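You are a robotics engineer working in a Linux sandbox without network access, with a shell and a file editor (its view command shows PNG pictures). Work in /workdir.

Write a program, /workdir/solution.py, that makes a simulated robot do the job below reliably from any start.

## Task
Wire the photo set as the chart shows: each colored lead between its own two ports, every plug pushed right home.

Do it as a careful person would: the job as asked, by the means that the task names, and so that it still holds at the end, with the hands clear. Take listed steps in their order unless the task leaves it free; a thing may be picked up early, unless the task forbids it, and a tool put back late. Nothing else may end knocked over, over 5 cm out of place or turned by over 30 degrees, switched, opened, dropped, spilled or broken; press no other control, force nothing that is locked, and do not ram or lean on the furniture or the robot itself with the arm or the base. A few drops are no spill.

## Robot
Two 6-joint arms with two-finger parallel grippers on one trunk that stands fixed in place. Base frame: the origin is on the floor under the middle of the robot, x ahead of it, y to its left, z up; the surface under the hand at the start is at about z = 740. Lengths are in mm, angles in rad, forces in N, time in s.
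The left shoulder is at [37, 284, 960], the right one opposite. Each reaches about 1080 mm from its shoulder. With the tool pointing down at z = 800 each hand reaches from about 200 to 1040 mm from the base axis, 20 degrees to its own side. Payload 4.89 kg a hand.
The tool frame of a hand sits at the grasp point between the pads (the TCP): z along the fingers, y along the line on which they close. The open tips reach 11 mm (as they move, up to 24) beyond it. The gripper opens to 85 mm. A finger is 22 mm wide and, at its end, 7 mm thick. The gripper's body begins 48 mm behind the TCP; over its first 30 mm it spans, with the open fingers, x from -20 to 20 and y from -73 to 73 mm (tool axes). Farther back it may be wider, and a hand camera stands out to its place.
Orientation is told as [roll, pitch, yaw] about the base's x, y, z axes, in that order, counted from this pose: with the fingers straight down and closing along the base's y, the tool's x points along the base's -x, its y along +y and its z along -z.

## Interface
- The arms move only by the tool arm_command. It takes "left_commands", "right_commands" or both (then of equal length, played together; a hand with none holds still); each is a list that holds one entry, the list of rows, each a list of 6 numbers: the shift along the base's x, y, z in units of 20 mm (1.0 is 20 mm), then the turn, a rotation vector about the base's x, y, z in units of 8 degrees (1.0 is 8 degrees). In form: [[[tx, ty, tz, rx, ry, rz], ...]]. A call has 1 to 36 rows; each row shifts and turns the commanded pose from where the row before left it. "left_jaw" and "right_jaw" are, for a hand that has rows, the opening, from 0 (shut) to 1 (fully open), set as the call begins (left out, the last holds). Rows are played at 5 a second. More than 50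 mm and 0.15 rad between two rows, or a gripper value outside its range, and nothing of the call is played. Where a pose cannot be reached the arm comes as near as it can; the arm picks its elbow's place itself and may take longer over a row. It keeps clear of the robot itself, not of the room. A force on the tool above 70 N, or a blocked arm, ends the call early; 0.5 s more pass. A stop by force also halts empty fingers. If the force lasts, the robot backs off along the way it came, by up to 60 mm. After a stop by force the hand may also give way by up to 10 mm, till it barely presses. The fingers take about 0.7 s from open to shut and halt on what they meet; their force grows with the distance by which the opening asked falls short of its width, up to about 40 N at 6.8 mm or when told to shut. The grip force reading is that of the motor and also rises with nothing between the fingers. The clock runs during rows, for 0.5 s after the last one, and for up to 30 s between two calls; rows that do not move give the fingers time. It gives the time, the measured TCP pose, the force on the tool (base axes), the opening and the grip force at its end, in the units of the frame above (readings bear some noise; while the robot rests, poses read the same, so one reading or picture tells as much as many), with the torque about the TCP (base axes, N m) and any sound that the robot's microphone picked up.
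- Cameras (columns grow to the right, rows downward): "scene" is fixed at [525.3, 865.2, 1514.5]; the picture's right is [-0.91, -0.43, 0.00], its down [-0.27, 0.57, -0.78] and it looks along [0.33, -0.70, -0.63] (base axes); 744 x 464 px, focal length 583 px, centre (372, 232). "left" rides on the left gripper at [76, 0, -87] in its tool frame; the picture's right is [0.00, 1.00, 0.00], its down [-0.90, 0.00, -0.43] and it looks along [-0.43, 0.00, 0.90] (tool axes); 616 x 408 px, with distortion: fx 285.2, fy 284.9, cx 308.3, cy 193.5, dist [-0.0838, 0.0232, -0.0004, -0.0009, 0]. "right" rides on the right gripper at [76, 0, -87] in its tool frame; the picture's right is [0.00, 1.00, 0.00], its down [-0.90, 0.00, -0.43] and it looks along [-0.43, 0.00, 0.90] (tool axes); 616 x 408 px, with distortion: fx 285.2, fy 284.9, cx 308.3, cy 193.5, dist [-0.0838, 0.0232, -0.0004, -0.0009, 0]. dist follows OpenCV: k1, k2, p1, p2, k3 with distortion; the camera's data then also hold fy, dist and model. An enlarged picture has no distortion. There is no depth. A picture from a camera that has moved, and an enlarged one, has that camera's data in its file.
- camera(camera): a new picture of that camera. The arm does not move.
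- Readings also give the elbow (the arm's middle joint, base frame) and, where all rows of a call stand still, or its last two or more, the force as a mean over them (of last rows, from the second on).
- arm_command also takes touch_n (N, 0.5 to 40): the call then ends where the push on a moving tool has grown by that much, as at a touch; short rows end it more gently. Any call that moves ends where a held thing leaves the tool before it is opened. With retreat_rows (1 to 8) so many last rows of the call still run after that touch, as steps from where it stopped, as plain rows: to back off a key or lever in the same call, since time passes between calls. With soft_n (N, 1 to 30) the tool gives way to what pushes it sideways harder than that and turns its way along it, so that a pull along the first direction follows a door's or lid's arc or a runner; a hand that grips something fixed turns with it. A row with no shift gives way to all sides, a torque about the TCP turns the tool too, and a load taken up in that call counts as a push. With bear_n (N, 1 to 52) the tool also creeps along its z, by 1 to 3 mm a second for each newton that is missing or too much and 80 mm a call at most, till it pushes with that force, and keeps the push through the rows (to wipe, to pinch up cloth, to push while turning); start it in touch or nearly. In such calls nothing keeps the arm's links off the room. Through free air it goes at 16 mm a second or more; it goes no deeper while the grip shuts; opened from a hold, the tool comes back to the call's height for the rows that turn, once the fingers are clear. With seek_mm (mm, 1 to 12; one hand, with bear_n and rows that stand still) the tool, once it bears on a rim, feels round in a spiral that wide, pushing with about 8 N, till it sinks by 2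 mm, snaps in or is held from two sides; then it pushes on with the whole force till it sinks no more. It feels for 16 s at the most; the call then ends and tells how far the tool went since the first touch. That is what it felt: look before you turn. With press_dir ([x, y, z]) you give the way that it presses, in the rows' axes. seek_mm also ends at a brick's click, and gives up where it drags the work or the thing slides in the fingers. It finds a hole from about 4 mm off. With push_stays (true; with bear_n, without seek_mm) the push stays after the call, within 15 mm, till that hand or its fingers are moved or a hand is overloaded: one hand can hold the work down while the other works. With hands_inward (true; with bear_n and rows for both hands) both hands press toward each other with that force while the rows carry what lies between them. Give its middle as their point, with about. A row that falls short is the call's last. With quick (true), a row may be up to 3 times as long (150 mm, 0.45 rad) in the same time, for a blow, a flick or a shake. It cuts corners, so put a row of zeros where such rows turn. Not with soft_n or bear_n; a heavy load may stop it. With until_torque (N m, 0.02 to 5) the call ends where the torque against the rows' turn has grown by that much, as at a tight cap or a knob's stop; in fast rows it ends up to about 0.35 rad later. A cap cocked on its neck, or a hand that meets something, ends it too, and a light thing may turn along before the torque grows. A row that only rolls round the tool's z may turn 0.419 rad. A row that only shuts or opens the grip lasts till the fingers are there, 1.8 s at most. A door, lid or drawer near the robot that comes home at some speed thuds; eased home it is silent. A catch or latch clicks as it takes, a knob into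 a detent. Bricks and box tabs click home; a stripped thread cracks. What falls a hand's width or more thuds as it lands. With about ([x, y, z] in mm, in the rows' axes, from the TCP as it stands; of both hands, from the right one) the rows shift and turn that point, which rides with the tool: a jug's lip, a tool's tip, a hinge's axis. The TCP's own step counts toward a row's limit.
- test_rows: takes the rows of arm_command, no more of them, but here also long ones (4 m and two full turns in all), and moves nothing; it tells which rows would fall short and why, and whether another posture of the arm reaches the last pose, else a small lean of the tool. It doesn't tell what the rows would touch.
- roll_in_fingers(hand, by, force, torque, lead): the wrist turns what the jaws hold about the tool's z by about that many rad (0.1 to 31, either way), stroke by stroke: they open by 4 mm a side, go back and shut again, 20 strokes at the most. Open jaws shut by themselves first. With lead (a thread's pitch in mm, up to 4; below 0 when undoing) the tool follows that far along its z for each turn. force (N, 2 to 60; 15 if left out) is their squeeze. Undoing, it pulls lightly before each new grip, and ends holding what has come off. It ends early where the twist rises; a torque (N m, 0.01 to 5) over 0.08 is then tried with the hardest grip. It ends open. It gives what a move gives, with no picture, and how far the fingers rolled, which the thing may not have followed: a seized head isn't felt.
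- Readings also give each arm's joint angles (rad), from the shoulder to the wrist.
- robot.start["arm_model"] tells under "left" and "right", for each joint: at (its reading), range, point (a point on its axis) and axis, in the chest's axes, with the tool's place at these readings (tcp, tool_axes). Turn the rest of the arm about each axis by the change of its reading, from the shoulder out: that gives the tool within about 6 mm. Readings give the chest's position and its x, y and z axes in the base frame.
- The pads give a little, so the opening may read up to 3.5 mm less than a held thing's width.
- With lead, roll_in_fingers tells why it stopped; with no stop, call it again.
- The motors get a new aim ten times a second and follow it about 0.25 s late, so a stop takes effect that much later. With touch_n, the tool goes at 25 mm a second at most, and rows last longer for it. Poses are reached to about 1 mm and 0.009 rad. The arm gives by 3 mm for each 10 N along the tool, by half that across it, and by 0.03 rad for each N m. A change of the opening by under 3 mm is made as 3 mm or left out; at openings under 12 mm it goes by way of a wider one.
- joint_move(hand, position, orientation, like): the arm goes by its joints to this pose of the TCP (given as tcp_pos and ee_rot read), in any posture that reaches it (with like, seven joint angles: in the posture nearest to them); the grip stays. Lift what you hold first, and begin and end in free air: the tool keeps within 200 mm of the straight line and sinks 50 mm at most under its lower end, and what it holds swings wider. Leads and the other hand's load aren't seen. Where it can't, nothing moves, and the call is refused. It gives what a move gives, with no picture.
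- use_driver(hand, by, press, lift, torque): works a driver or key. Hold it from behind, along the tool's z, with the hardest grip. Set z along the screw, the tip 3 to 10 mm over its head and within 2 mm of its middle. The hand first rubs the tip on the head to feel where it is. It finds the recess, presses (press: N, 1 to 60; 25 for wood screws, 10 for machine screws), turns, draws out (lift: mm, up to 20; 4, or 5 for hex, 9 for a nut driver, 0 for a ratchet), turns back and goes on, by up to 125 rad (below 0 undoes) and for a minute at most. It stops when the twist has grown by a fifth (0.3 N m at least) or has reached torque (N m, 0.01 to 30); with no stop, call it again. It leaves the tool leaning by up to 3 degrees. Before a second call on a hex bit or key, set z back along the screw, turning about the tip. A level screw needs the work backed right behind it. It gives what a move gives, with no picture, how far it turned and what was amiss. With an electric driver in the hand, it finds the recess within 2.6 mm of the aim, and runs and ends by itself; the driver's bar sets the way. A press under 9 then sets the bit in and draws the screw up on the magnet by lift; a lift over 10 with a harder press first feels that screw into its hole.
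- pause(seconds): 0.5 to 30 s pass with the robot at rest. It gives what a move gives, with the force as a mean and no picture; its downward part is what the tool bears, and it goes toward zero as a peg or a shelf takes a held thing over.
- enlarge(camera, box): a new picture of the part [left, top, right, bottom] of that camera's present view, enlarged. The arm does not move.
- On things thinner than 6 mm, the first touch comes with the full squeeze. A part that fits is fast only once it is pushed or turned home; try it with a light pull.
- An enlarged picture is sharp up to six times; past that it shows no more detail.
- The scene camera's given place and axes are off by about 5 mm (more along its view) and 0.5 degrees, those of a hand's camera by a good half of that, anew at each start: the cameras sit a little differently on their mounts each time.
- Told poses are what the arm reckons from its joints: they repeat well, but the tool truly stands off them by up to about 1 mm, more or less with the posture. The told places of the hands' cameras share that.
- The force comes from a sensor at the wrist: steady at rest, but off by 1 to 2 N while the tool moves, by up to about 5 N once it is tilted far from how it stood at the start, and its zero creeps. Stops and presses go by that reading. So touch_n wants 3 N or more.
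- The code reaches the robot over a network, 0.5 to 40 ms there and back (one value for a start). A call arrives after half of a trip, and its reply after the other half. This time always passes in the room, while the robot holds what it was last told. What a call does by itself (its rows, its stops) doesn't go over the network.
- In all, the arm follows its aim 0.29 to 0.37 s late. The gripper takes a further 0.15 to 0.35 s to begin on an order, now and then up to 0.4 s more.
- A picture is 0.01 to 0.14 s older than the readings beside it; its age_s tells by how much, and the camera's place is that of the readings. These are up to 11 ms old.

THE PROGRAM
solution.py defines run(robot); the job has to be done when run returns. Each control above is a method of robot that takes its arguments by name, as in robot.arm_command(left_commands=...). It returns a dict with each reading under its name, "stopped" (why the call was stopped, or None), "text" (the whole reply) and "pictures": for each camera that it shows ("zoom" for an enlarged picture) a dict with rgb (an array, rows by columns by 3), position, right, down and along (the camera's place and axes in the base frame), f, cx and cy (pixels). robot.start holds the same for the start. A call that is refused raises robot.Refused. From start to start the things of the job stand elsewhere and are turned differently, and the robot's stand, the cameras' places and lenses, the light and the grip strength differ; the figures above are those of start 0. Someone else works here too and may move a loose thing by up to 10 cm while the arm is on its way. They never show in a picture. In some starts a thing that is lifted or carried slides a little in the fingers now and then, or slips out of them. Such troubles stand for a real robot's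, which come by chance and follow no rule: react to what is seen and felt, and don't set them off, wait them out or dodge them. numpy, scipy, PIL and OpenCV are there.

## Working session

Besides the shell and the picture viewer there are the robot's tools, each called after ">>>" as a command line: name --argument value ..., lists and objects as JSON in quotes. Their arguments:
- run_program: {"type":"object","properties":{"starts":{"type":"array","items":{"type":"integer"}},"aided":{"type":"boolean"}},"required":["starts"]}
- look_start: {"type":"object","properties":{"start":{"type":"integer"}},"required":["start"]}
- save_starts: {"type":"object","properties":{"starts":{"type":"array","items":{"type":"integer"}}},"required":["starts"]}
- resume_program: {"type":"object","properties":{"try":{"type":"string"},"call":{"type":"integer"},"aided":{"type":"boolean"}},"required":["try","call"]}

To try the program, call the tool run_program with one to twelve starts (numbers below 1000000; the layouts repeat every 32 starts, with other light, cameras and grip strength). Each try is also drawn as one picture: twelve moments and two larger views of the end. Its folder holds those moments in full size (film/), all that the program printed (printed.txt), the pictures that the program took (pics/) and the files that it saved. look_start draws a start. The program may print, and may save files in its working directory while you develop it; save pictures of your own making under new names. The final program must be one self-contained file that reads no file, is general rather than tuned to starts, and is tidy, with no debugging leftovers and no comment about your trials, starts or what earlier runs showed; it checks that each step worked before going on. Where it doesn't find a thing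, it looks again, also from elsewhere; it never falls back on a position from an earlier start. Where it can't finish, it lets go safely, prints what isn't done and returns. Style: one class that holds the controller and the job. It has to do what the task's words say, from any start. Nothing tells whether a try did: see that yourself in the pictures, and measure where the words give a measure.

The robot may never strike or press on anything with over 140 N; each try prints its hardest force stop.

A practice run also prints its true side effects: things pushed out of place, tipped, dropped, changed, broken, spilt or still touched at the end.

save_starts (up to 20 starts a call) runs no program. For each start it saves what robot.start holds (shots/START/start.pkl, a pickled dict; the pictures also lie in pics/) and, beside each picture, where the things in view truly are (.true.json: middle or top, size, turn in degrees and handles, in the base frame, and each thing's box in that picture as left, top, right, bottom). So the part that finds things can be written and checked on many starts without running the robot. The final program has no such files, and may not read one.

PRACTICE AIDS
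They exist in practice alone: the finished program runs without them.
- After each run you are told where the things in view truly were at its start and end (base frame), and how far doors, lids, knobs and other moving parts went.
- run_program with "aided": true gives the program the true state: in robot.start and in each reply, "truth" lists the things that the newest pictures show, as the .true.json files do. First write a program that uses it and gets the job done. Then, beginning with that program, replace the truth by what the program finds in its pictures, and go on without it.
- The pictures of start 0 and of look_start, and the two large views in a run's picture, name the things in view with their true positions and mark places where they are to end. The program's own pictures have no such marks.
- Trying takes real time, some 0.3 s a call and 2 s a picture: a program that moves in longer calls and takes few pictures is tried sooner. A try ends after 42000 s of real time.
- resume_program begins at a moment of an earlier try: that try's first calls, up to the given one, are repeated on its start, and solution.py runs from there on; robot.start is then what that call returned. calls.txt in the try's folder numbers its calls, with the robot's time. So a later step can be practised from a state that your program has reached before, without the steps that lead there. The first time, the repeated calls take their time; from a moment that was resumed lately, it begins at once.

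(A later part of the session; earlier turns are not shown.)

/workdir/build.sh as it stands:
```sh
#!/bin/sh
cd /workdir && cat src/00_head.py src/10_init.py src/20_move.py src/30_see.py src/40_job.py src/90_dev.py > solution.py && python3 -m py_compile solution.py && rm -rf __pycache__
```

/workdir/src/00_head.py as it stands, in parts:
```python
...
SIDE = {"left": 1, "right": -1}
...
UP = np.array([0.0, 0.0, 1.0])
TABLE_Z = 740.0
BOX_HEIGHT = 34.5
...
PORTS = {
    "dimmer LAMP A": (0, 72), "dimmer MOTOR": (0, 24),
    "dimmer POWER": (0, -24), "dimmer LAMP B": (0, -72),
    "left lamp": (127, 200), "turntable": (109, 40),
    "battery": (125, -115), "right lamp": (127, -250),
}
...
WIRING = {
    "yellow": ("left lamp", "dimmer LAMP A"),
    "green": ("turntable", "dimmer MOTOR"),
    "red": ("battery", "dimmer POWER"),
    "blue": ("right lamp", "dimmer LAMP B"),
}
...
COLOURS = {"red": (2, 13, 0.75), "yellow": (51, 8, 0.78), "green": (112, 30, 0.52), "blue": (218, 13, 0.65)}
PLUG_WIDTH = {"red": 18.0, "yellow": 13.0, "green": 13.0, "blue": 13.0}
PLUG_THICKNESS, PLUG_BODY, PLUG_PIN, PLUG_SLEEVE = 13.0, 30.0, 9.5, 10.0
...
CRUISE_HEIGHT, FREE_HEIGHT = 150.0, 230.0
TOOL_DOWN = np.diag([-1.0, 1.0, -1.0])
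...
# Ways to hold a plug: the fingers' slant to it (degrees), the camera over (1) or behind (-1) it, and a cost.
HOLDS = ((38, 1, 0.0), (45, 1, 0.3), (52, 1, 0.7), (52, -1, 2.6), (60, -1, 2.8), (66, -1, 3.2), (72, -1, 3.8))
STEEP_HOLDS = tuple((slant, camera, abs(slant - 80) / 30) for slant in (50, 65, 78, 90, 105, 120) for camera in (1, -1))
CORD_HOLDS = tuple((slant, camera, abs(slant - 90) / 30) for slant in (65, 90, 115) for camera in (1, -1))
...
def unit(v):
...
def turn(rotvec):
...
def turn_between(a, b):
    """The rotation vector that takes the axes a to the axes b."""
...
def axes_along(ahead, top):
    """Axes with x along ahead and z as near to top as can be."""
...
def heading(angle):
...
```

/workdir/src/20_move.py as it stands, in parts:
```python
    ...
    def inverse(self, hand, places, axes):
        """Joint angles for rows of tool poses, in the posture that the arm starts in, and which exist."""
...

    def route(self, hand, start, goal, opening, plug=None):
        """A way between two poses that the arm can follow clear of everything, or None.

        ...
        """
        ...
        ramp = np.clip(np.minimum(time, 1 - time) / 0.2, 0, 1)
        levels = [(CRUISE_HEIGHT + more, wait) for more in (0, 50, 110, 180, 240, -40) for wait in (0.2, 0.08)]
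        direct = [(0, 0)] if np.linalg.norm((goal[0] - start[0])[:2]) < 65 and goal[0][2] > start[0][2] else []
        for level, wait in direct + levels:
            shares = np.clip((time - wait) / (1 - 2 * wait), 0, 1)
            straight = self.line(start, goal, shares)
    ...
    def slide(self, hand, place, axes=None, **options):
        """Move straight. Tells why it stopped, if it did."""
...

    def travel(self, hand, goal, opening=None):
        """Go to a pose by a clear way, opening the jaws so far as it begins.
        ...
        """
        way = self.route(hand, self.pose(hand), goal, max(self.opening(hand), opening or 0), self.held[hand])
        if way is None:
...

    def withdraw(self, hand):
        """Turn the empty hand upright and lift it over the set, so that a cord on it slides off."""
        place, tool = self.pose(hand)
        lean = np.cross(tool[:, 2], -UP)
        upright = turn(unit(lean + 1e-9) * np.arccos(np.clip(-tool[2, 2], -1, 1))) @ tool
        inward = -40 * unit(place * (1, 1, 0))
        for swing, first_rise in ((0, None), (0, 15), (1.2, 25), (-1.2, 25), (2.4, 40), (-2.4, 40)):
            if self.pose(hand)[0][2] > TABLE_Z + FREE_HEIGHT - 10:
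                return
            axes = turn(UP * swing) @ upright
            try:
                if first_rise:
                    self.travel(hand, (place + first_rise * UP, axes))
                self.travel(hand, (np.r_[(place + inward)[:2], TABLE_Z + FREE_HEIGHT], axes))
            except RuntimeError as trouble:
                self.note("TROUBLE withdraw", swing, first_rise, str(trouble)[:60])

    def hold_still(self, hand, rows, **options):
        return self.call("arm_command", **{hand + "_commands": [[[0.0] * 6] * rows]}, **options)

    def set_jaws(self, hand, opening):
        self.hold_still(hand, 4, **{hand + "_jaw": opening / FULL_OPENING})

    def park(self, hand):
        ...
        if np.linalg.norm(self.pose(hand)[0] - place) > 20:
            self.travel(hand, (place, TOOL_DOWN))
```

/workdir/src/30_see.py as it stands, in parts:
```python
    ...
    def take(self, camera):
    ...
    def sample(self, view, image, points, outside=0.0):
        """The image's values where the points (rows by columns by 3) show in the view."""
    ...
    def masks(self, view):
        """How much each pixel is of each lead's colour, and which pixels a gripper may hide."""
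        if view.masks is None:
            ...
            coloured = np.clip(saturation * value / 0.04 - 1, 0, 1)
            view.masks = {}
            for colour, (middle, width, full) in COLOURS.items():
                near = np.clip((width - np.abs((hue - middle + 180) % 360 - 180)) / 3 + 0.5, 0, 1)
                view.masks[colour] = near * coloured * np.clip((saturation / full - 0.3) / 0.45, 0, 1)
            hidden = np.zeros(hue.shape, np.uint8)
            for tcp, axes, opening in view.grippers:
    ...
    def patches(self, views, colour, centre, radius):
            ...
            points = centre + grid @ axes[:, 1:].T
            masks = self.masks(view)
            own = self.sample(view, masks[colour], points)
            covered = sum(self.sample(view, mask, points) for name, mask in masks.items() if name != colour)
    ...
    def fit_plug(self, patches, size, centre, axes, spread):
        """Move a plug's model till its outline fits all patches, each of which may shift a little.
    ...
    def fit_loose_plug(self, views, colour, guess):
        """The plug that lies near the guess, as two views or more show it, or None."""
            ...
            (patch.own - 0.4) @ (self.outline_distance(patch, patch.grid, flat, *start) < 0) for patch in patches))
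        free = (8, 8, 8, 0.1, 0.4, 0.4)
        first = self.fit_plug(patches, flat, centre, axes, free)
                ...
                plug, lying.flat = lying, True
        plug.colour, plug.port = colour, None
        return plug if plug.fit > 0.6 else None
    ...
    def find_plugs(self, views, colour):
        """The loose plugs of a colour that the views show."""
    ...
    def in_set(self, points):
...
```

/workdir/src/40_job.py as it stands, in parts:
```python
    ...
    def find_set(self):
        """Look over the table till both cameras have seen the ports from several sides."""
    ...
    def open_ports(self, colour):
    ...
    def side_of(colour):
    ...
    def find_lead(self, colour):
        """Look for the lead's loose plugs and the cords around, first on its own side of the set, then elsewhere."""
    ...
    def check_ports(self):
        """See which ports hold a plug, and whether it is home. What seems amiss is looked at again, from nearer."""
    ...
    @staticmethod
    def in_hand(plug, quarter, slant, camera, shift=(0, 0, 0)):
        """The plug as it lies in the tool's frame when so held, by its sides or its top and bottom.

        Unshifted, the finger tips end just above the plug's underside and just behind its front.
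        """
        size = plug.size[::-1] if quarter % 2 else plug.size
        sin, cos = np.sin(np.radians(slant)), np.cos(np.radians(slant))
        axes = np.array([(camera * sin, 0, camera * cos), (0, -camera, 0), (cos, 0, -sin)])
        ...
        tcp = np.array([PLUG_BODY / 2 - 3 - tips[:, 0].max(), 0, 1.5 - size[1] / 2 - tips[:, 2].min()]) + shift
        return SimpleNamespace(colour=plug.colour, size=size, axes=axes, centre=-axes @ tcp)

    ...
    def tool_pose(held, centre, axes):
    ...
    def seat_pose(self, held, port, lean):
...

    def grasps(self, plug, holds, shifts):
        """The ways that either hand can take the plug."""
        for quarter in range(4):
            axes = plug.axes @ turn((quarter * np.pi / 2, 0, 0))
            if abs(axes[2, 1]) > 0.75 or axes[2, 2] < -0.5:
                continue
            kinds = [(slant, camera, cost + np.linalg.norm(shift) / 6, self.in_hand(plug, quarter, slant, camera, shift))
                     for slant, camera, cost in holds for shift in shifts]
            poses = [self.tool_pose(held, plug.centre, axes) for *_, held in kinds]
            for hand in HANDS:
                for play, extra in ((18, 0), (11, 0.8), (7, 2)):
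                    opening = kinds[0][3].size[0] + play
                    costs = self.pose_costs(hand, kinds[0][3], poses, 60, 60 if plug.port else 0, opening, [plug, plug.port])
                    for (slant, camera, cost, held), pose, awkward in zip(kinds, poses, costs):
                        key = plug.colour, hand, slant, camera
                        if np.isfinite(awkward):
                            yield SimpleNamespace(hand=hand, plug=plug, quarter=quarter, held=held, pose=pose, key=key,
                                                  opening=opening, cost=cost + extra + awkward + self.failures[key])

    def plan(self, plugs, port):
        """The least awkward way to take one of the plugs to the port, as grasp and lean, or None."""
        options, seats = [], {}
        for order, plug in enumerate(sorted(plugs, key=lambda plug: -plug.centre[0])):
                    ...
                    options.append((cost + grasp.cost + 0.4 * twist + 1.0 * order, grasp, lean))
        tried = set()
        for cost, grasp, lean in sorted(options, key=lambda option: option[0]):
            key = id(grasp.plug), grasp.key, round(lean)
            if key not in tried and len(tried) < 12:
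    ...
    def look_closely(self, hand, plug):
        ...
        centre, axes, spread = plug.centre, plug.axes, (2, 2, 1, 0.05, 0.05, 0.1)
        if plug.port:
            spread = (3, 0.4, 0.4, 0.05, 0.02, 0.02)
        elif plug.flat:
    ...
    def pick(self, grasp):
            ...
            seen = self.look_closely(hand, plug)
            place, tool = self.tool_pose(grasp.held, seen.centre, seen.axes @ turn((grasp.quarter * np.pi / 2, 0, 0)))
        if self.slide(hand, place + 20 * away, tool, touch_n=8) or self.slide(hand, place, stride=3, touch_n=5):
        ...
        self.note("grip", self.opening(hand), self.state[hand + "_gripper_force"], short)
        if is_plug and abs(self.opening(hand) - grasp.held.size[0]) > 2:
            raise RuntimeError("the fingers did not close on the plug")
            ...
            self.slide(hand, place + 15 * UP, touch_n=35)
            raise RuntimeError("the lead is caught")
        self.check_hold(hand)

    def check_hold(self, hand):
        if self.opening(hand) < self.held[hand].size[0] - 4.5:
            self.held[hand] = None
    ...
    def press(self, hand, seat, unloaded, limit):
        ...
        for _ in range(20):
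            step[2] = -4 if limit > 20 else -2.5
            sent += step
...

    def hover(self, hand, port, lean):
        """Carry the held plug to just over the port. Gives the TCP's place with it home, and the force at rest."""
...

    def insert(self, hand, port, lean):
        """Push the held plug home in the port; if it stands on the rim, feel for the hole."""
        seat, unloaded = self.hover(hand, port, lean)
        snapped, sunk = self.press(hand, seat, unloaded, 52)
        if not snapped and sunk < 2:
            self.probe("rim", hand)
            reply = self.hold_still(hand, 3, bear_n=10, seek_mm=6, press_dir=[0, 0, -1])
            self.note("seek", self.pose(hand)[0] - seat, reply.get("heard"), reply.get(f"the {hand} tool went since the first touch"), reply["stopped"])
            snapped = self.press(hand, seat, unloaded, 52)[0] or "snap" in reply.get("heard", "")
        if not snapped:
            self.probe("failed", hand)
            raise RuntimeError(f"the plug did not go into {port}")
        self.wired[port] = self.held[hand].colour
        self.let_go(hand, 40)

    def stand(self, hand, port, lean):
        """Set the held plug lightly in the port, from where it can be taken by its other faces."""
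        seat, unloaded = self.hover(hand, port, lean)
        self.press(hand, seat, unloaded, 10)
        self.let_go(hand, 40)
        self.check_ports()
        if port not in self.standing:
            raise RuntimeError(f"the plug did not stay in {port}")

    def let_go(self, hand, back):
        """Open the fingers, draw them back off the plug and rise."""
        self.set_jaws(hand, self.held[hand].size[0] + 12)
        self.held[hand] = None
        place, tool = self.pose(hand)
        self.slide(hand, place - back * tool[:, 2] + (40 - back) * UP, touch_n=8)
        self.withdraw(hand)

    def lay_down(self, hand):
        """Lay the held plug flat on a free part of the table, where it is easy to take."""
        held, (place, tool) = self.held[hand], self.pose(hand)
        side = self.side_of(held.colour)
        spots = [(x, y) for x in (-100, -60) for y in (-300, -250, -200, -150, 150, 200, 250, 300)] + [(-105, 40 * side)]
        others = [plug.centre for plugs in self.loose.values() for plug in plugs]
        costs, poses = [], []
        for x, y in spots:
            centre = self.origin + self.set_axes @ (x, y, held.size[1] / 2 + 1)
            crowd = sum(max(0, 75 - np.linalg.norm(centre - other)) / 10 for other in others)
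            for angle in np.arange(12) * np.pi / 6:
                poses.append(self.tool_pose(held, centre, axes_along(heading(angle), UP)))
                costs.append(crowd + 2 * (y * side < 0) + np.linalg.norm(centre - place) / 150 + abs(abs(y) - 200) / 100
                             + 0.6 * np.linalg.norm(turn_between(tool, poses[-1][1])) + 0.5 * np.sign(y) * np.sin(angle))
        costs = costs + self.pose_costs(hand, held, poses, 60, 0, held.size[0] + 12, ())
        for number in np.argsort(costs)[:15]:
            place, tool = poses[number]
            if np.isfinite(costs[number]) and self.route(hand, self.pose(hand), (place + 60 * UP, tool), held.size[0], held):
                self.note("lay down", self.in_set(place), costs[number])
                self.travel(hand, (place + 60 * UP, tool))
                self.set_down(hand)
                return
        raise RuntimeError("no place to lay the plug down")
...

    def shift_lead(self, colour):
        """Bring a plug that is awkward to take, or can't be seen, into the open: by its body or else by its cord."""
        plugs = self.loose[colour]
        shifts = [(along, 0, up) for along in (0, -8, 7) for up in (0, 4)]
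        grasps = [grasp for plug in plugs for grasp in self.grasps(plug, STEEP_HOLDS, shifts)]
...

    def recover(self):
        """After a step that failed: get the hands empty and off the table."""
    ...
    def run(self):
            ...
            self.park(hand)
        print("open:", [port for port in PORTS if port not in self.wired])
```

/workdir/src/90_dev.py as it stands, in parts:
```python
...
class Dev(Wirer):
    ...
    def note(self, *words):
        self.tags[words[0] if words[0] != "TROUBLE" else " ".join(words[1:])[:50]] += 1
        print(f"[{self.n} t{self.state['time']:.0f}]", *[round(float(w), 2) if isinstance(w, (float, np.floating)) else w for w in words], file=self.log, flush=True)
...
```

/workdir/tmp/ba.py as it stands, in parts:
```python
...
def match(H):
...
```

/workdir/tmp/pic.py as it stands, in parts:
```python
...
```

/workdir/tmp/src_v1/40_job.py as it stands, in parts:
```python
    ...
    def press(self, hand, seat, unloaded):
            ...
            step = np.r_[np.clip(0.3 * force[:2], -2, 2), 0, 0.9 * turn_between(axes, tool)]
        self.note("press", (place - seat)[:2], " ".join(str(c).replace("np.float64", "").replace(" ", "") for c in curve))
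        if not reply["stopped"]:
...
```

View /workdir/tmp/v.png

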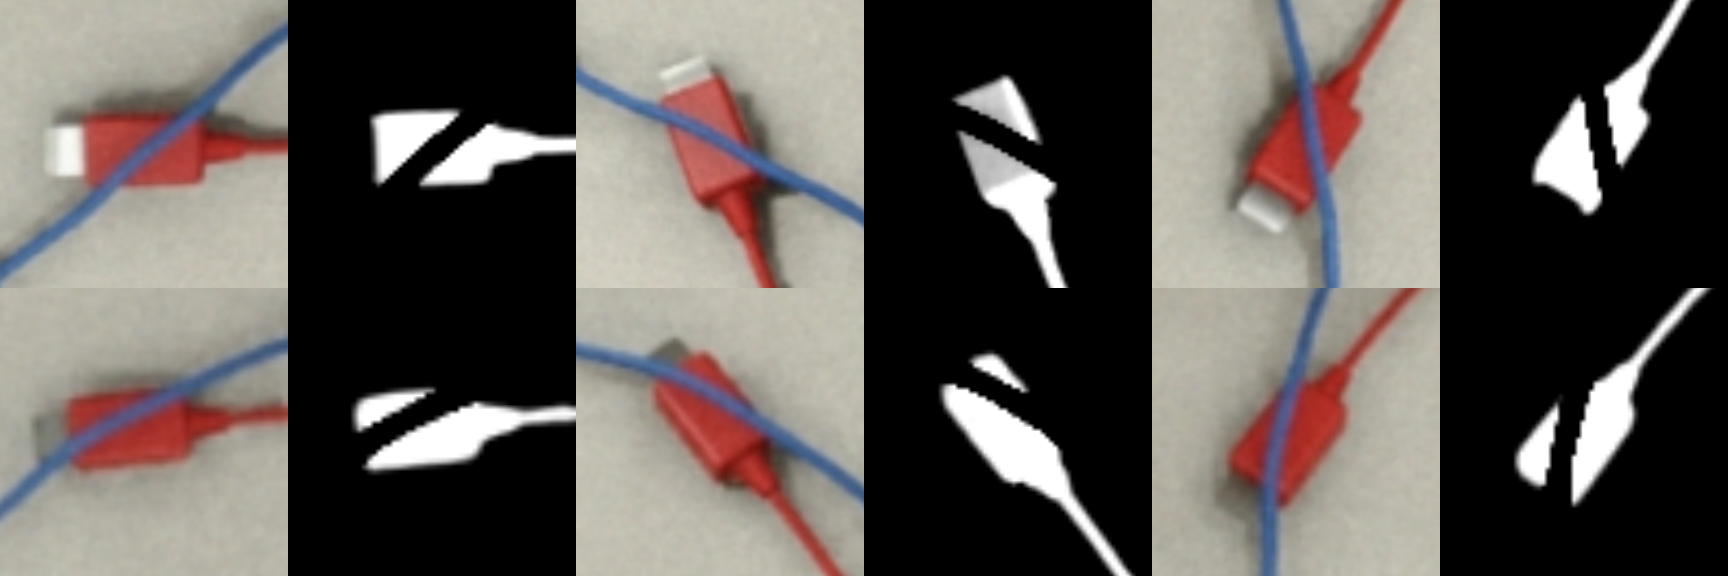

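```bash
cd /workdir/tmp; cat tplan.py | head -40
```

```text
import pickle,time,types,json,sys
src=''.join(open('../src/'+f).read() for f in('00_head.py','10_init.py','20_move.py','30_see.py','40_job.py'))
exec(src); np.set_printoptions(precision=2,suppress=True,linewidth=170)
class W(Wirer):
    def note(s,*a): print('  ',*[round(float(w),1) if isinstance(w,float) else w for w in a])
    def park(s,h):
        q,_=s.inverse(h,np.array([[520.0, 430.0 * SIDE[h], 1020.0]]),TOOL_DOWN[None]); s.state[h+'_joint angles']=np.insert(q[0],2,0)
for n in map(int,sys.argv[1:]):
    r=types.SimpleNamespace(start=pickle.load(open(f'../shots/{n}/start.pkl','rb')))
    w=W(r)
    T={tuple(t['centre']):t for c in ('scene','left','right') for t in json.load(open(f'../shots/{n}/pics/000_{c}.true.json'))['things'] if 'plug' in t['name']}
    oy=float(open('oy.txt').read().split()[n]); w.origin=np.array([788,oy,740.]); w.ports={k:w.origin+(x,y,34.5) for k,(x,y) in PORTS.items()}
    for t in T.values():
        c=t['name'].split()[0]; d=heading(np.radians(t['yaw']+90))
        w.loose[c].append(SimpleNamespace(colour=c,size=(PLUG_WIDTH[c],13.),centre=np.r_[(t['centre']-4.75*d)[:2],746.5],axes=axes_along(d,UP),flat=True))
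    print(n,oy); t0=time.time()
    for c in WIRING:
        try: w.plan(c)
        except RuntimeError as e: print('   ',e,[(w.in_set(p.centre).round(),p.axes[:2,0]) for p in w.loose[c]])
    print(time.time()-t0)
```

```bash
cd /workdir/tmp; cat > tplan.py <<'E'
import pickle,time,types,json,sys
src=''.join(open('../src/'+f).read() for f in('00_head.py','10_init.py','20_move.py','30_see.py','40_job.py'))
exec(src); np.set_printoptions(precision=2,suppress=True,linewidth=170)
HOLDS=((38, 1, 0.0), (45, 1, 0.3), (52, 1, 0.7),(60,1,1.2),(68,1,1.8), (52, -1, 2.6), (60, -1, 2.8), (66, -1, 3.2), (72, -1, 3.8))
class W(Wirer):
    def note(s,*a): s.last='%s%d%+d o%d l%d c%.1f'%(a[2][1][0],a[2][2],a[2][3],a[4],a[6],a[8])
    def park(s,h):
        q,_=s.inverse(h,np.array([[520.0, 430.0 * SIDE[h], 1020.0]]),TOOL_DOWN[None]); s.state[h+'_joint angles']=np.insert(q[0],2,0)
def setup(n):
    r=types.SimpleNamespace(start=pickle.load(open(f'../shots/{n}/start.pkl','rb')))
    w=W(r)
    T={tuple(t['centre']):t for c in ('scene','left','right') for t in json.load(open(f'../shots/{n}/pics/000_{c}.true.json'))['things'] if 'plug' in t['name']}
    oy=float(open('oy.txt').read().split()[n]); w.origin=np.array([838 if n==2 else 788,oy,740.]); w.ports={k:w.origin+(x,y,34.5) for k,(x,y) in PORTS.items()}
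    for t in T.values():
        c=t['name'].split()[0]; d=heading(np.radians(t['yaw']+90))
        w.loose[c].append(SimpleNamespace(colour=c,size=(PLUG_WIDTH[c],13.),centre=np.r_[(t['centre']-4.75*d)[:2],746.5],axes=axes_along(d,UP),flat=True,port=None))
    return w
if __name__=='__main__':
  for n in range(32):
    w=setup(n); out=[]
    for c in WIRING:
        P=sorted(w.loose[c],key=lambda p:-p.centre[0]); w.last='none'
        if P: w.plan(P[:1],WIRING[c][0]); q=w.in_set(P[0].centre); out.append('%s%d(%4d,%4d) %-20s'%(c[0],len(P),q[0],q[1],w.last))
        w.loose[c]=[]
    print('%2d'%n,*out)
E
python3 tplan.py
```

```text
 0 y2(  41, 164) l52+1 o31 l210 c2.4  g2( -54, 174) l38+1 o31 l224 c0.3  r2( -83,-176) r38+1 o36 l270 c2.5  b2(  60,-227) none                
 1 y2(  93, 134) l60+1 o31 l202 c2.5  g2(  39, 203) l38+1 o31 l232 c0.3  r2( -89,-228) r38+1 o36 l270 c2.4  b2(  61,-208) r60+1 o20 l135 c6.1 
 2 y2(  58, 158) none                 g2( -21, 245) l38+1 o31 l232 c0.4  r2( -88,-210) none                 b2(  49,-245) r38+1 o31 l142 c0.5 
 3 y2(  56, 210) l66-1 o20 l119 c8.5  g2( -87, 123) l38+1 o31 l232 c0.5  r2( -21,-181) r38+1 o36 l270 c3.3  b2(  72,-178) r60+1 o31 l142 c1.4 
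 4 y2(  72, 150) l60+1 o31 l195 c3.8  g2( -36, 196) l38+1 o31 l232 c0.2  r2( -88, -92) r38+1 o36 l270 c2.6  b2(  58,-194) r60+1 o20 l142 c5.8 
 5 y2(  37, 211) l38+1 o31 l247 c0.1  g2( -89, 198) l38+1 o31 l224 c0.5  r2( -80,-215) r38+1 o36 l270 c2.5  b2(  77,-206) none                
 6 y2(  33, 209) l45+1 o31 l247 c1.3  g2( -89, 128) l38+1 o31 l232 c0.1  r2( -11,-188) r38+1 o36 l270 c2.5  b2( -65,-106) r38+1 o31 l119 c2.3 
 7 y2(  53, 216) l38+1 o31 l255 c0.7  g2( -59, 190) l38+1 o31 l232 c0.2  r2( -58,-129) r38+1 o36 l270 c2.4  b2(  41,-245) r38+1 o31 l112 c0.2 
 8 y2(  55, 193) l52+1 o24 l210 c3.9  g2( -75, 114) l38+1 o31 l224 c0.2  r2( -68,-244) r38+1 o36 l270 c2.5  b2(  38,-231) r38+1 o31 l105 c0.2 
 9 y2(  65, 230) l38+1 o31 l255 c2.0  g2( -35, 166) l38+1 o31 l232 c0.3  r2( -77,-130) r38+1 o36 l270 c2.5  b2(  43,-185) r52+1 o31 l119 c1.2 
10 y2(  62, 238) l38+1 o31 l247 c0.3  g2( -44, 165) l38+1 o31 l224 c0.3  r2( -66,-154) r38+1 o36 l270 c2.6  b2(  39,-247) r38+1 o31 l105 c0.3 
11 y2(  60, 191) l45+1 o24 l239 c3.7  g2( -86, 194) l38+1 o31 l210 c0.6  r2( -69,-146) r38+1 o36 l270 c2.4  b2(  71,-179) r60+1 o31 l135 c1.7 
12 y2(  64, 178) none                 g2( -64, 157) l38+1 o31 l239 c0.3  r2( -23,-235) r38+1 o36 l270 c2.5  b2(  34,-172) r45+1 o31 l119 c0.5 
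13 y2(  54, 236) l38+1 o31 l255 c0.3  g2( -37, 191) l38+1 o31 l232 c0.1  r2( -48,-150) r38+1 o36 l270 c2.3  b2(  56,-197) r45+1 o31 l112 c2.7 
14 y2(  66, 163) none                 g2( -88, 184) l38+1 o31 l232 c0.4  r2( -81,-221) r38+1 o36 l270 c2.5  b2(  75,-221) none                
15 y2(  71, 192) none                 g2( -39, 225) l38+1 o31 l232 c0.1  r2( -87,-160) r38+1 o36 l270 c2.4  b2(  35,-231) r38+1 o31 l112 c0.4 
16 y2(  40, 151) l60+1 o31 l157 c2.4  g2( -61, 127) l38+1 o31 l232 c0.1  r2( -89, -84) r38+1 o36 l270 c2.5  b2(  78,-143) none                
17 y2(  49, 224) l38+1 o31 l255 c0.2  g2( -92, 177) l38+1 o31 l232 c0.4  r2( -70, -87) none                 b2(  36,-214) r38+1 o31 l112 c0.3 
18 y2(  31, 223) l38+1 o31 l255 c0.3  g2( -73, 133) l38+1 o31 l232 c0.4  r2( -61,-186) r38+1 o36 l270 c2.5  b2(  51,-210) r60+1 o24 l142 c4.5 
19 y2(  55, 183) l52+1 o24 l210 c3.9  g2( -27, 248) l38+1 o31 l232 c0.3  r2(  25,-174) r38+1 o36 l270 c3.2  b2(  72,-247) none                
20 y2(  38, 235) l38+1 o31 l255 c0.1  g2( -31, 149) l38+1 o31 l232 c0.1  r2( -71,-143) r38+1 o36 l270 c2.5  b2(  67,-179) r60+1 o31 l165 c2.7 
21 y2(  42, 195) l60+1 o31 l202 c2.3  g2( -69,  67) none                 r2( -41,-179) r38+1 o36 l270 c2.4  b2(  68,-148) none                
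22 y2( -62,  69) none                 g2(  -2, 189) l38+1 o31 l239 c0.1  r2( -64,-101) r38+1 o29 l270 c4.9  b2(  34,-209) r52+1 o31 l119 c1.3 
23 y2(  54, 235) l38+1 o31 l247 c0.2  g2( -13, 172) l38+1 o31 l224 c0.3  r2( -70,-192) r38+1 o36 l270 c2.6  b2(  60,-232) r45+1 o31 l105 c2.4 
24 y2(  61, 231) l38+1 o31 l262 c0.2  g2( -89, 213) l38+1 o31 l247 c0.0  r2( -77,-220) r38+1 o36 l270 c2.7  b2(  48,-234) r52+1 o31 l127 c1.4 
25 y2(  41, 229) l38+1 o31 l255 c0.1  g2( -82, 120) l38+1 o31 l239 c0.0  r2(  35,-240) r38+1 o29 l270 c5.2  b2( -75, -90) none                
26 y2(  58, 176) none                 g2( -91, 196) l38+1 o31 l210 c0.3  r2( -56,-156) r38+1 o36 l270 c2.6  b2(  63,-222) none                
27 y2(  44, 223) l38+1 o31 l255 c0.1  g2( -80, 171) l38+1 o31 l232 c0.3  r2( -71,-136) r38+1 o36 l270 c2.5  b2(  48,-176) r52+1 o31 l119 c0.7 
28 y2(  36, 215) l38+1 o31 l255 c0.3  g2( -84, 144) l38+1 o31 l232 c0.4  r2( -79,-224) r38+1 o36 l270 c2.5  b2(  76,-187) r72-1 o20 l270 c9.2 
29 y2(  49, 213) l38+1 o31 l255 c0.4  g2( -51, 137) l38+1 o31 l232 c0.1  r2( -75,-209) r38+1 o36 l270 c2.4  b2(  60,-152) none                
30 y2( -74,  48) none                 g2( -44, 165) l38+1 o31 l232 c0.2  r2( -71, -92) r38+1 o36 l270 c4.1  b2(  55,-217) r72-1 o20 l255 c8.9 
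31 y2(  68, 234) l38+1 o24 l262 c1.5  g2( -71, 150) l38+1 o31 l247 c0.3  r2( -63,-212) r38+1 o36 l270 c2.5  b2(  65,-215) r38+1 o31 l127 c1.5 
```

```bash
cd /workdir; python3 - <<'E'
def sub(s,a,b):
    assert s.count(a)==1,(s.count(a),a)
    return s.replace(a,b)
def between(s,a,b,new):
    i=s.index(a); k=s.index(b,i); return s[:i]+new+s[k:]
s=open('src/00_head.py').read()
s=between(s,"HOLDS = ((38","STEEP_HOLDS","HOLDS = ((38, 1, 0.0), (45, 1, 0.3), (52, 1, 0.7), (60, 1, 1.2), (55, -1, 2.8), (63, -1, 3.2), (72, -1, 3.8))\n")
open('src/00_head.py','w').write(s)

s=open('src/30_see.py').read()
s=between(s,"            view.masks = {}\n","            hidden = np.zeros",'''            view.masks, view.foreign = {}, {}
            for colour, (middle, width, full) in COLOURS.items():
                off = np.abs((hue - middle + 180) % 360 - 180) - width
                view.masks[colour] = np.clip(0.5 - off / 3, 0, 1) * coloured * np.clip((saturation / full - 0.3) / 0.45, 0, 1)
                view.foreign[colour] = cv2.dilate((off > 5) * (saturation > 0.3) * coloured, np.ones((3, 3)))
''')
s=sub(s,'''"""How much each pixel is of each lead's colour, and which pixels a gripper may hide."""''','''"""How much each pixel is of each lead's colour; notes also what another colour or a gripper may hide."""''')
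s=between(s,"            masks = self.masks(view)\n            own =","            known =",'''            own = self.sample(view, self.masks(view)[colour], points)
            covered = self.sample(view, view.foreign[colour] + view.hidden, points, outside=1.0)
''')
s=between(s,"        free = (8, 8, 8, 0.1","        plug.colour, plug.port = colour, None",'''        free = (8, 8, 8, 0.2, 0.4, 0.4)
        first = self.fit_plug(patches, flat, centre, axes, free)
        first = min((self.fit_plug(patches, flat, first.centre, first.axes @ turn(UP * end), free) for end in (0, np.pi)),
                    key=lambda fit: fit.cost)
        rolled = [self.fit_plug(patches, flat, first.centre, first.axes @ turn((eighth * np.pi / 4, 0, 0)), free)
                  for eighth in ((1,) if flat[0] == flat[1] else (1, 2, -1))]
        plug = min([first, *rolled], key=lambda fit: fit.cost + 15 * (fit is not first))
        if abs(plug.axes[2, 1]) > abs(plug.axes[2, 2]):
            plug.size, plug.axes = flat[::-1], plug.axes @ turn((np.pi / 2, 0, 0))
        rest = self.origin[2] + plug.size[1] / 2
        plug.flat = False
        if plug.centre[2] < rest + 10 and abs(plug.axes[2, 0]) < 0.45:
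            lying = self.fit_plug(patches, plug.size, np.r_[plug.centre[:2], rest],
                                  axes_along(plug.axes[:, 0] * (1, 1, 0), UP), (8, 8, 0.7, 0.05, 0.03, 0.4))
            low = plug.centre[2] < rest + 2 and abs(plug.axes[2, 1]) < 0.3
            if lying.cost < plug.cost + (60 if low else 15):
                plug, lying.flat = lying, True
''')
open('src/30_see.py','w').write(s)

s=open('src/20_move.py').read()
s=sub(s,"def route(self, hand, start, goal, opening, plug=None):","def route(self, hand, start, goal, opening, plug=None, direct=False):")
s=between(s,"        levels = [(CRUISE","            shares = np.clip((time - wait)",'''        levels = [(CRUISE_HEIGHT + more, wait) for more in (0, 50, 110, 180, 240, -40) for wait in (0.2, 0.08, 0)]
        for level, wait in [(0, 0)] * direct + levels + [(0, 0)]:
''')
s=sub(s,"def travel(self, hand, goal, opening=None):","def travel(self, hand, goal, opening=None, direct=False):")
s=sub(s,"opening or 0), self.held[hand])","opening or 0), self.held[hand], direct)")
s=between(s,"    def withdraw(self","    def hold_still(self",'''    def withdraw(self, hand):
        """Turn the empty hand upright and lift it over the set, so that a cord on it slides off.

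        If a cord holds it back, it turns upright first, low down, and then to other sides.
        """
        place, tool = self.pose(hand)
        if place[2] > TABLE_Z + CRUISE_HEIGHT + 10:
            return
        upright = turn(unit(np.cross(tool[:, 2], -UP) + 1e-9) * np.arccos(np.clip(-tool[2, 2], -1, 1))) @ tool
        tops = np.r_[place[:2], TABLE_Z + FREE_HEIGHT] - np.outer(np.arange(20, 300, 30), unit(place * (1, 1, 0)))
        for swing, first_rise in ((0, 0), (0, 15), (1.2, 25), (-1.2, 25), (2.4, 40), (-2.4, 40)):
            axes = turn(UP * swing) @ upright
            top = tops[np.argmax(self.inverse(hand, tops + 20 * UP, np.tile(axes, (len(tops), 1, 1)))[1])]
            try:
                if first_rise:
                    self.travel(hand, (np.r_[top[:2], place[2] + first_rise], axes), direct=True)
                return self.travel(hand, (top, axes), direct=True)
            except RuntimeError as trouble:
                self.note("TROUBLE withdraw", swing, first_rise, str(trouble)[:60])
        raise RuntimeError(f"the {hand} hand is caught")

''')
s=sub(s,"> 20:\n            self.travel(hand, (place, TOOL_DOWN))","> 20:\n            self.withdraw(hand)\n            self.travel(hand, (place, TOOL_DOWN))")
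open('src/20_move.py','w').write(s)

s=open('src/40_job.py').read()
s=sub(s,'''    def in_hand(plug, quarter, slant, camera, shift=(0, 0, 0)):
        """The plug as it lies in the tool's frame when so held, by its sides or its top and bottom.
''','''    def in_hand(colour, size, slant, camera, shift=(0, 0, 0)):
        """A plug as it lies in the tool's frame when so held by its sides.
''')
s=sub(s,"        size = plug.size[::-1] if quarter % 2 else plug.size\n","")
s=sub(s,"SimpleNamespace(colour=plug.colour, size=size, axes=axes, centre=-axes @ tcp)","SimpleNamespace(colour=colour, size=size, axes=axes, centre=-axes @ tcp)")
s=between(s,"    def grasps(self","    def plan(self",'''    def grasps(self, plug, holds, shifts):
        """The ways that either hand can take the plug: by any faces if it is upright, else with the fingers level."""
        if abs(plug.axes[2, 0]) > 0.8:
            faces = [(plug.size[::1 - 2 * (quarter % 2)], turn((quarter * np.pi / 2, 0, 0))) for quarter in range(4)]
        else:
            faces = [(plug.size, plug.axes.T @ axes_along(plug.axes[:, 0], UP))]
        for size, spin in faces:
            kinds = [(slant, camera, cost + np.linalg.norm(shift) / 6, self.in_hand(plug.colour, size, slant, camera, shift))
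                     for slant, camera, cost in holds for shift in shifts]
            poses = [self.tool_pose(held, plug.centre, plug.axes @ spin) for *_, held in kinds]
            for hand in HANDS:
                for play, extra in ((18, 0), (11, 0.8), (7, 2)):
                    opening = size[0] + play
                    costs = self.pose_costs(hand, kinds[0][3], poses, 60, 60 if plug.port else 0, opening, [plug, plug.port])
                    for (slant, camera, cost, held), pose, awkward in zip(kinds, poses, costs):
                        key = plug.colour, hand, slant, camera
                        cost += extra + awkward + self.failures[key] + 0.5 * (SIDE[hand] != self.side_of(plug.colour))
                        if np.isfinite(cost):
                            yield SimpleNamespace(hand=hand, plug=plug, spin=spin, held=held, pose=pose, key=key,
                                                  opening=opening, cost=cost)

''')
s=between(s,"    def plan(self","        tried = set()",'''    def plan(self, plug, port):
        """The least awkward way to take the plug to the port, as grasp and lean, or None."""
        options, seats = [], {}
        for grasp in self.grasps(plug, HOLDS, [(0, 0, 0)]):
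            key = grasp.key, grasp.held.size
            if key not in seats:
                seats[key] = self.seats(grasp.hand, grasp.held, port)
            ahead = (plug.axes @ grasp.spin)[:, 2 if plug.port else 0]
            for cost, lean in seats[key]:
                twist = np.arccos(self.set_axes @ heading(lean) @ ahead * 0.999)
                options.append((cost + grasp.cost + 0.4 * twist, grasp, lean))
''')
s=sub(s,"key = id(grasp.plug), grasp.key, round(lean)","key = grasp.key, grasp.held.size, round(lean)")
s=sub(s,"seen.axes @ turn((grasp.quarter * np.pi / 2, 0, 0)))","seen.axes @ grasp.spin)")
s=between(s,"        if is_plug and abs(self.opening(hand)","        if plug.port:\n            del",'''        width = self.opening(hand)
        if is_plug and not PLUG_THICKNESS - 2 < width < 24:
            raise RuntimeError("the fingers did not close on the plug")
        self.held[hand] = SimpleNamespace(**{**vars(grasp.held), "centre": grasp.held.centre - short})
''')
s=sub(s,'''            raise RuntimeError("the lead is caught")
        self.check_hold(hand)
''','''            raise RuntimeError("the lead is caught")
        self.check_hold(hand)
        if plug.size[0] != plug.size[1] and abs(self.opening(hand) - grasp.held.size[0]) > 2:
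            raise RuntimeError("the flat plug lies askew in the fingers")
''')
s=sub(s,"if self.opening(hand) < self.held[hand].size[0] - 4.5:","if self.opening(hand) < min(self.held[hand].size) - 4.5:")
s=sub(s,"step[2] = -4 if limit > 20 else -2.5","step[2] = -2.5 if sunk and force[2] > limit - 8 else -4")
s=between(s,"    def hover(self","    def let_go(self",'''    def insert(self, hand, port, lean):
        """Carry the held plug to the port and push it home.

        If it stands on the rim, the hand feels for the hole; if it jams part way in,
        the fingers open for a moment so that it can right itself.
        """
        held = self.held[hand]
        seat, tool = self.seat_pose(held, port, lean)
        self.travel(hand, (seat + 40 * UP, tool))
        self.check_hold(hand)
        self.probe("hover", hand)
        unloaded = self.nudge(hand, np.zeros(6))[1]
        if self.slide(hand, seat + (PLUG_PIN + 3) * UP, touch_n=5) and self.pose(hand)[0][2] > seat[2] + PLUG_PIN + 10:
            raise RuntimeError(f"something lies over {port}")
        depth = 0.0
        for limit in (32, 36, 42):
            snapped, sunk = self.press(hand, seat, unloaded, limit)
            depth += sunk
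            if not snapped and depth < 2:
                self.probe("rim", hand)
                before = self.pose(hand)[0][2]
                reply = self.hold_still(hand, 3, bear_n=10, seek_mm=6, press_dir=[0, 0, -1])
                self.note("seek", self.pose(hand)[0] - seat, reply.get("heard"), (reply["stopped"] or "")[:80])
                snapped, depth = "snap" in reply.get("heard", ""), depth + before - self.pose(hand)[0][2]
                if depth < 1.5:
                    break
            elif not snapped and depth > 4:
                self.note("regrip")
                self.slide(hand, self.pose(hand)[0] + UP)
                self.set_jaws(hand, self.opening(hand) + 5)
                self.set_jaws(hand, 0)
            if snapped:
                self.wired[port] = held.colour
                return self.let_go(hand, 40)
        self.probe("failed", hand)
        raise RuntimeError(f"the plug did not go into {port}")

''')
s=sub(s,"        self.set_jaws(hand, self.held[hand].size[0] + 12)\n","        self.set_jaws(hand, self.opening(hand) + 12)\n")
s=between(s,"    def lay_down(self","        for number in np.argsort(costs)",'''    def lay_down(self, hand):
        """Lay the held plug flat on the nearest free spot from which it is easy to take.

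        The first plug of a lead stays behind its fellow, as crossed ends would curl the cord.
        """
        held, (place, tool) = self.held[hand], self.pose(hand)
        side, easy = self.side_of(held.colour), self.in_hand(held.colour, held.size, *HOLDS[0][:2])
        others = [plug.centre for plugs in self.loose.values() for plug in plugs]
        fellows = [plug.centre for plug in self.loose[held.colour]] if len(self.open_ports(held.colour)) == 2 else []
        costs, poses, next_poses = [], [], []
        for x in range(-105, 50, 30):
            for y in range(120, 370, 40):
                centre = self.origin + self.set_axes @ (x, y * side, held.size[1] / 2 + 1)
                cost = sum(max(0, 65 - np.linalg.norm(centre - other)) / 10 for other in others)
                cost += sum(3 * (centre[0] < fellow[0] + 20) for fellow in fellows) + np.linalg.norm((centre - place)[:2]) / 120
                for angle in np.arange(18) * np.pi / 9:
                    poses.append(self.tool_pose(held, centre, axes_along(heading(angle), UP)))
                    next_poses.append(self.tool_pose(easy, centre, axes_along(heading(angle), UP)))
                    costs.append(cost + 0.8 * np.linalg.norm(turn_between(tool, poses[-1][1])) + 0.5 * side * np.sin(angle))
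        costs = costs + self.pose_costs(hand, held, poses, 60, 0, held.size[0] + 12, ())
        costs += np.minimum(self.pose_costs(hand, easy, next_poses, 60, 0, held.size[0] + 30, ()), 4)
''')
s=sub(s,'''    def shift_lead(self, colour):
        """Bring a plug that is awkward to take, or can't be seen, into the open: by its body or else by its cord."""
        plugs = self.loose[colour]
''','''    def shift_lead(self, colour, plugs):
        """Bring a plug that is awkward to take, or can't be seen, into the open: by its body or else by its cord."""
''')
s=between(s,"    def recover(self","\x00" if 0 else "        print(\"open:\"",'''    def free_hand(self, hand):
        """After a step that failed: get the hand empty and off the table."""
        if self.held[hand] is not None:
            self.probe("lost", hand)
            if self.pose(hand)[0][2] < self.origin[2] + BOX_HEIGHT + 45:
                self.slide(hand, self.pose(hand)[0] + 40 * UP, touch_n=30)
            if self.attempt(self.check_hold, hand):
                self.attempt(self.lay_down, hand)
        if self.held[hand] is not None:
            self.set_down(hand)
        elif self.pose(hand)[0][2] < self.origin[2] + CRUISE_HEIGHT:
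            if self.opening(hand) < 24:
                self.set_jaws(hand, self.opening(hand) + 10)
            self.slide(hand, self.pose(hand)[0] + 30 * UP, touch_n=8)
            self.withdraw(hand)

    # ------------------------------------------------------------------ the job

    def regrip_needed(self, plug, port):
        """Whether no hand can bring the flat plug into the port, holding it as it can be taken off the table."""
        return plug.size[0] > plug.size[1] and not any(
            self.seats(hand, self.in_hand(plug.colour, plug.size, slant, camera), port)
            for hand in HANDS for slant, camera, _ in HOLDS)

    def wire_plug(self, colour):
        """One step toward the lead's next open port: as a rule, a plug taken there and pushed home.

        A flat plug that needs another hold for its far port goes by way of the lead's near port.
        """
        self.find_lead(colour)
        self.probe("found", colour)
        port, (far, near) = self.open_ports(colour)[0], WIRING[colour]
        plugs = ([plug for plug in self.standing.values() if plug.colour == colour]
                 or sorted(self.loose[colour], key=lambda plug: -plug.centre[0]))[:1]
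        if not plugs:
            return self.shift_lead(colour, plugs)
        by_way = port == far and not plugs[0].port and self.regrip_needed(plugs[0], far)
        if by_way:
            port = near
        if port not in self.wired:
            plan = self.plan(plugs[0], port)
            if plan is None or (not plugs[0].port and plan[0].cost > 2.7 + 3 * self.failures["shift", port]):
                self.failures["shift", port] += 1
                return self.shift_lead(colour, plugs)
            grasp, lean = plan
            choices = [grasp.key, (port, grasp.hand, round(lean * 2))]
            self.failures.update(choices)
            self.pick(grasp)
            self.insert(grasp.hand, port, lean)
            self.failures.subtract(choices)
        if by_way:
            del self.wired[near]
            self.check_ports()

    def attempt(self, step, *arguments):
        """Whether the step worked; if not, tells why."""
        try:
            step(*arguments)
        except RuntimeError as trouble:
            self.note("TROUBLE", step.__name__, *arguments, str(trouble)[:80])
            return False
        return True

    def wire_lead(self, colour):
        for _ in range(9):
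            if self.open_ports(colour) and not self.attempt(self.wire_plug, colour):
                for hand in HANDS:
                    self.attempt(self.free_hand, hand)
                self.attempt(self.check_ports)

    def run(self):
        self.find_set()
        self.note("origin", self.origin)
        for _ in range(2):
            for colour in WIRING:
                self.wire_lead(colour)
            if self.attempt(self.check_ports) and len(self.wired) == len(PORTS):
                break
        for hand in HANDS:
            self.attempt(self.park, hand)
''')
open('src/40_job.py','w').write(s)
s=open('src/90_dev.py').read()
s=s.replace('" ".join(words[1:])[:50]','" ".join(words[2:])[:50]')
open('src/90_dev.py','w').write(s)
E
./build.sh; cd tmp; cat > t2.py <<'E'
from off import *
j=None
for run,n,c in [('017_start6',172,'red'),('017_start6',220,'red'),('017_start6',337,'blue'),('017_start6',319,'blue'),('017_start1',181,'green'),('017_start1',95,'green'),('017_start2',149,'red'),('017_start2',271,'red'),('017_start7',21,'yellow'),('013_start0',233,'yellow'),('013_start3',212,'yellow'),('013_start0',160,'blue')]:
    j,views=load(run,[k for k in calls(run) if k<=n][-3:]); t=time.time()
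    for p in j.find_plugs(views,c): print(run,n,c,j.in_set(p.centre).round(1),round(np.degrees(np.arctan2(p.axes[1,0],p.axes[0,0]))),np.degrees(np.arcsin(p.axes[2,:2])).round(),p.size,round(p.fit,2),p.flat,round(time.time()-t,1))
E
python3 t2.py
```

```text
017_start6 172 red [ -64.3 -194.6    6.6] 96 [-0. -1.] (18.0, 13.0) 0.96 True 2.3
017_start6 172 red [ -10.5 -189.     6.6] 95 [ 0. -3.] (18.0, 13.0) 0.95 True 2.3
017_start6 220 red [ -10.5 -189.3    6.6] 96 [ 0. -4.] (18.0, 13.0) 0.94 True 1.5
017_start6 220 red [ -99.5 -199.3    6.7] 90 [-0.  2.] (18.0, 13.0) 0.87 True 1.5
017_start6 337 blue [ -56.2 -196.1    7.2] 120 [-0.  1.] (13.0, 13.0) 0.96 True 2.3
017_start6 337 blue [ -48.6 -102.7    6.8] 153 [-0. -2.] (13.0, 13.0) 0.93 True 2.3
017_start6 319 blue [ -48.5 -102.8    6.8] 154 [-0. -2.] (13.0, 13.0) 0.93 True 1.3
017_start6 319 blue [  59.9 -215.8    6.7] 111 [ 0. -6.] (13.0, 13.0) 0.92 True 1.3
017_start1 181 green [-47.9 191.4  12.2] -167 [-36.  13.] (13.0, 13.0) 0.96 False 1.3
017_start1 95 green [-14.6 202.1   6.5] -87 [-0.  3.] (13.0, 13.0) 0.93 True 1.0
017_start1 95 green [ 42.1 205.4   6.4] -85 [-0.  2.] (13.0, 13.0) 0.91 True 1.0
017_start2 149 red [ -88.1 -212.6    6.9] 88 [0. 0.] (18.0, 13.0) 0.9 True 2.4
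017_start2 149 red [-142.2 -211.     6.7] 89 [-0.  1.] (18.0, 13.0) 0.72 True 2.4
017_start2 271 red [-18.6 -44.7  44.4] 63 [-9. -5.] (18.0, 13.0) 0.96 False 1.7
017_start7 21 yellow [ 54.  218.8   6.7] -85 [0. 0.] (13.0, 13.0) 0.95 True 1.9
017_start7 21 yellow [ 10.2 197.6   6.7] -78 [-0.  1.] (13.0, 13.0) 0.94 True 1.9
013_start0 233 yellow [ 44.5 165.    6.6] -124 [-1.  1.] (13.0, 13.0) 0.96 True 1.0
013_start3 212 yellow [ 61.7 209.4   7.1] -145 [-1.  1.] (13.0, 13.0) 0.93 True 0.7
013_start0 160 blue [  61.5 -227.6    6.7] 120 [-0. -5.] (13.0, 13.0) 0.93 True 0.6
```

```bash
cd /workdir/tmp; cat > t3.py <<'E'
from off import *
j,views=load('017_start6',[k for k in calls('017_start6') if k<=337][-3:])
old=j.fit_plug
def f(*a):
    r=old(*a); print(j.in_set(r.centre).round(1),np.degrees(np.arcsin(r.axes[2,:2])).round(),round(r.cost),round(r.fit,2)); return r
j.fit_plug=f
j.fit_loose_plug(views,'blue',j.origin+(-56,-196,7))
out=[]
j2,v2=load('017_start6',[339])
c=j.origin+np.array((-56,-196,7)); row=[]
for vw in views+v2:
    t=np.arange(-30,30,.2); grid=np.stack(np.meshgrid(t,t),-1); ax=axes_along(c-vw.at,-vw.axes[:,1]); pts=c+grid@ax[:,1:].T
    row+= [j.sample(vw,vw.rgb,pts)[...,::-1]]
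cv2.imwrite('v.png',np.hstack(row))
E
python3 t3.py
```

```text
[ -56.5 -196.2   12. ] [-1.  1.] 65 0.95
[ -56.5 -196.1   12.2] [-1.  2.] 64 0.94
[ -54.1 -199.7    9.8] [-15.  -0.] 244 0.82
[ -56.3 -196.    10.2] [ 0. 62.] 52 0.94
[ -56.2 -196.1    7.3] [-0.  1.] 74 0.95
```

View /workdir/tmp/v.png

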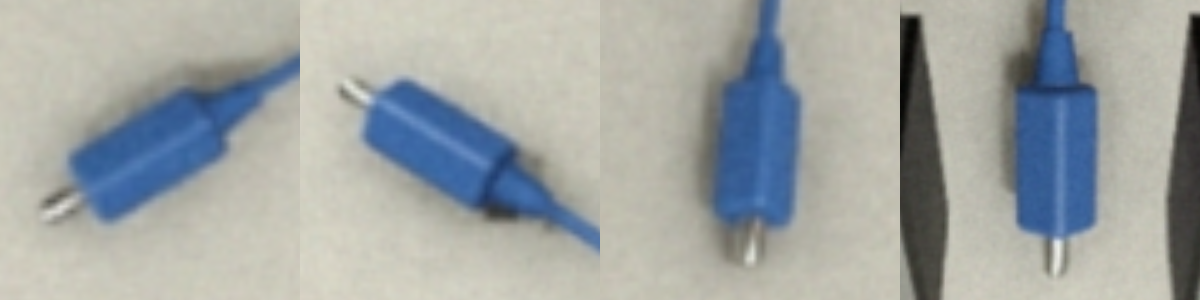

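```bash
cd /workdir/tmp; cat > t3.py <<'E'
from off import *
import re
res=[]
for run in ['017_start7','017_start1','013_start3','013_start4','013_start5','017_start2']:
    seen=set()
    for l in open(f'../runs/{run}/log.txt'):
        m=re.match(r'\[(\d+) t\d+\]\s+loose (\w+) \[(.*?)\].*(True|False)',l)
        if not m or m[4]!='True' or len(seen)>8: continue
        n=int(m[1]); seen.add(n)
        j,views=load(run,[k for k in calls(run) if k<=n][-3:])
        old=j.fit_plug; L=[]
        def f(*a): r=old(*a); L.append(r); return r
        j.fit_plug=f
        j.fit_loose_plug(views,m[2],j.origin+np.array(m[3].split(),float))
        if len(L)>3:
            b=min(L[:-1],key=lambda r:r.cost)
            res.append((round(L[-1].cost-b.cost),round(L[-1].cost),round(j.in_set(b.centre)[2],1),m[2][0]))
print(sorted(res,reverse=True)[:25],len(res))
E
python3 t3.py | sed 's/np.float64//g'
```

```text
[(35, 97, (8.8), 'g'), (12, 47, (7.9), 'b'), (11, 93, (10.3), 'y'), (11, 71, (11.8), 'y'), (11, 45, (6.1), 'b'), (10, 87, (6.7), 'b'), (10, 39, (8.6), 'b'), (9, 42, (7.5), 'b'), (9, 42, (6.9), 'b'), (8, 41, (6.2), 'b'), (8, 31, (6.4), 'b'), (8, 30, (5.7), 'b'), (8, 26, (4.5), 'g'), (7, 43, (4.0), 'r'), (6, 58, (10.9), 'y'), (6, 51, (3.7), 'r'), (6, 45, (8.9), 'b'), (5, 82, (7.5), 'r'), (5, 47, (7.4), 'y'), (5, 47, (6.8), 'b'), (5, 34, (7.0), 'g'), (4, 88, (6.4), 'b'), (4, 59, (9.5), 'g'), (3, 89, (8.3), 'r'), (3, 81, (7.3), 'y')] 74
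```

```bash
cd /workdir; python3 - <<'E'
s=open('src/30_see.py').read()
s=s.replace("key=lambda fit: fit.cost + 15 * (fit is not first))","key=lambda fit: fit.cost + 5 * (fit is not first))")
s=s.replace("(60 if low else 15)","(50 if low else 17)")
open('src/30_see.py','w').write(s)
E
./build.sh
```

```text
(no output)
```

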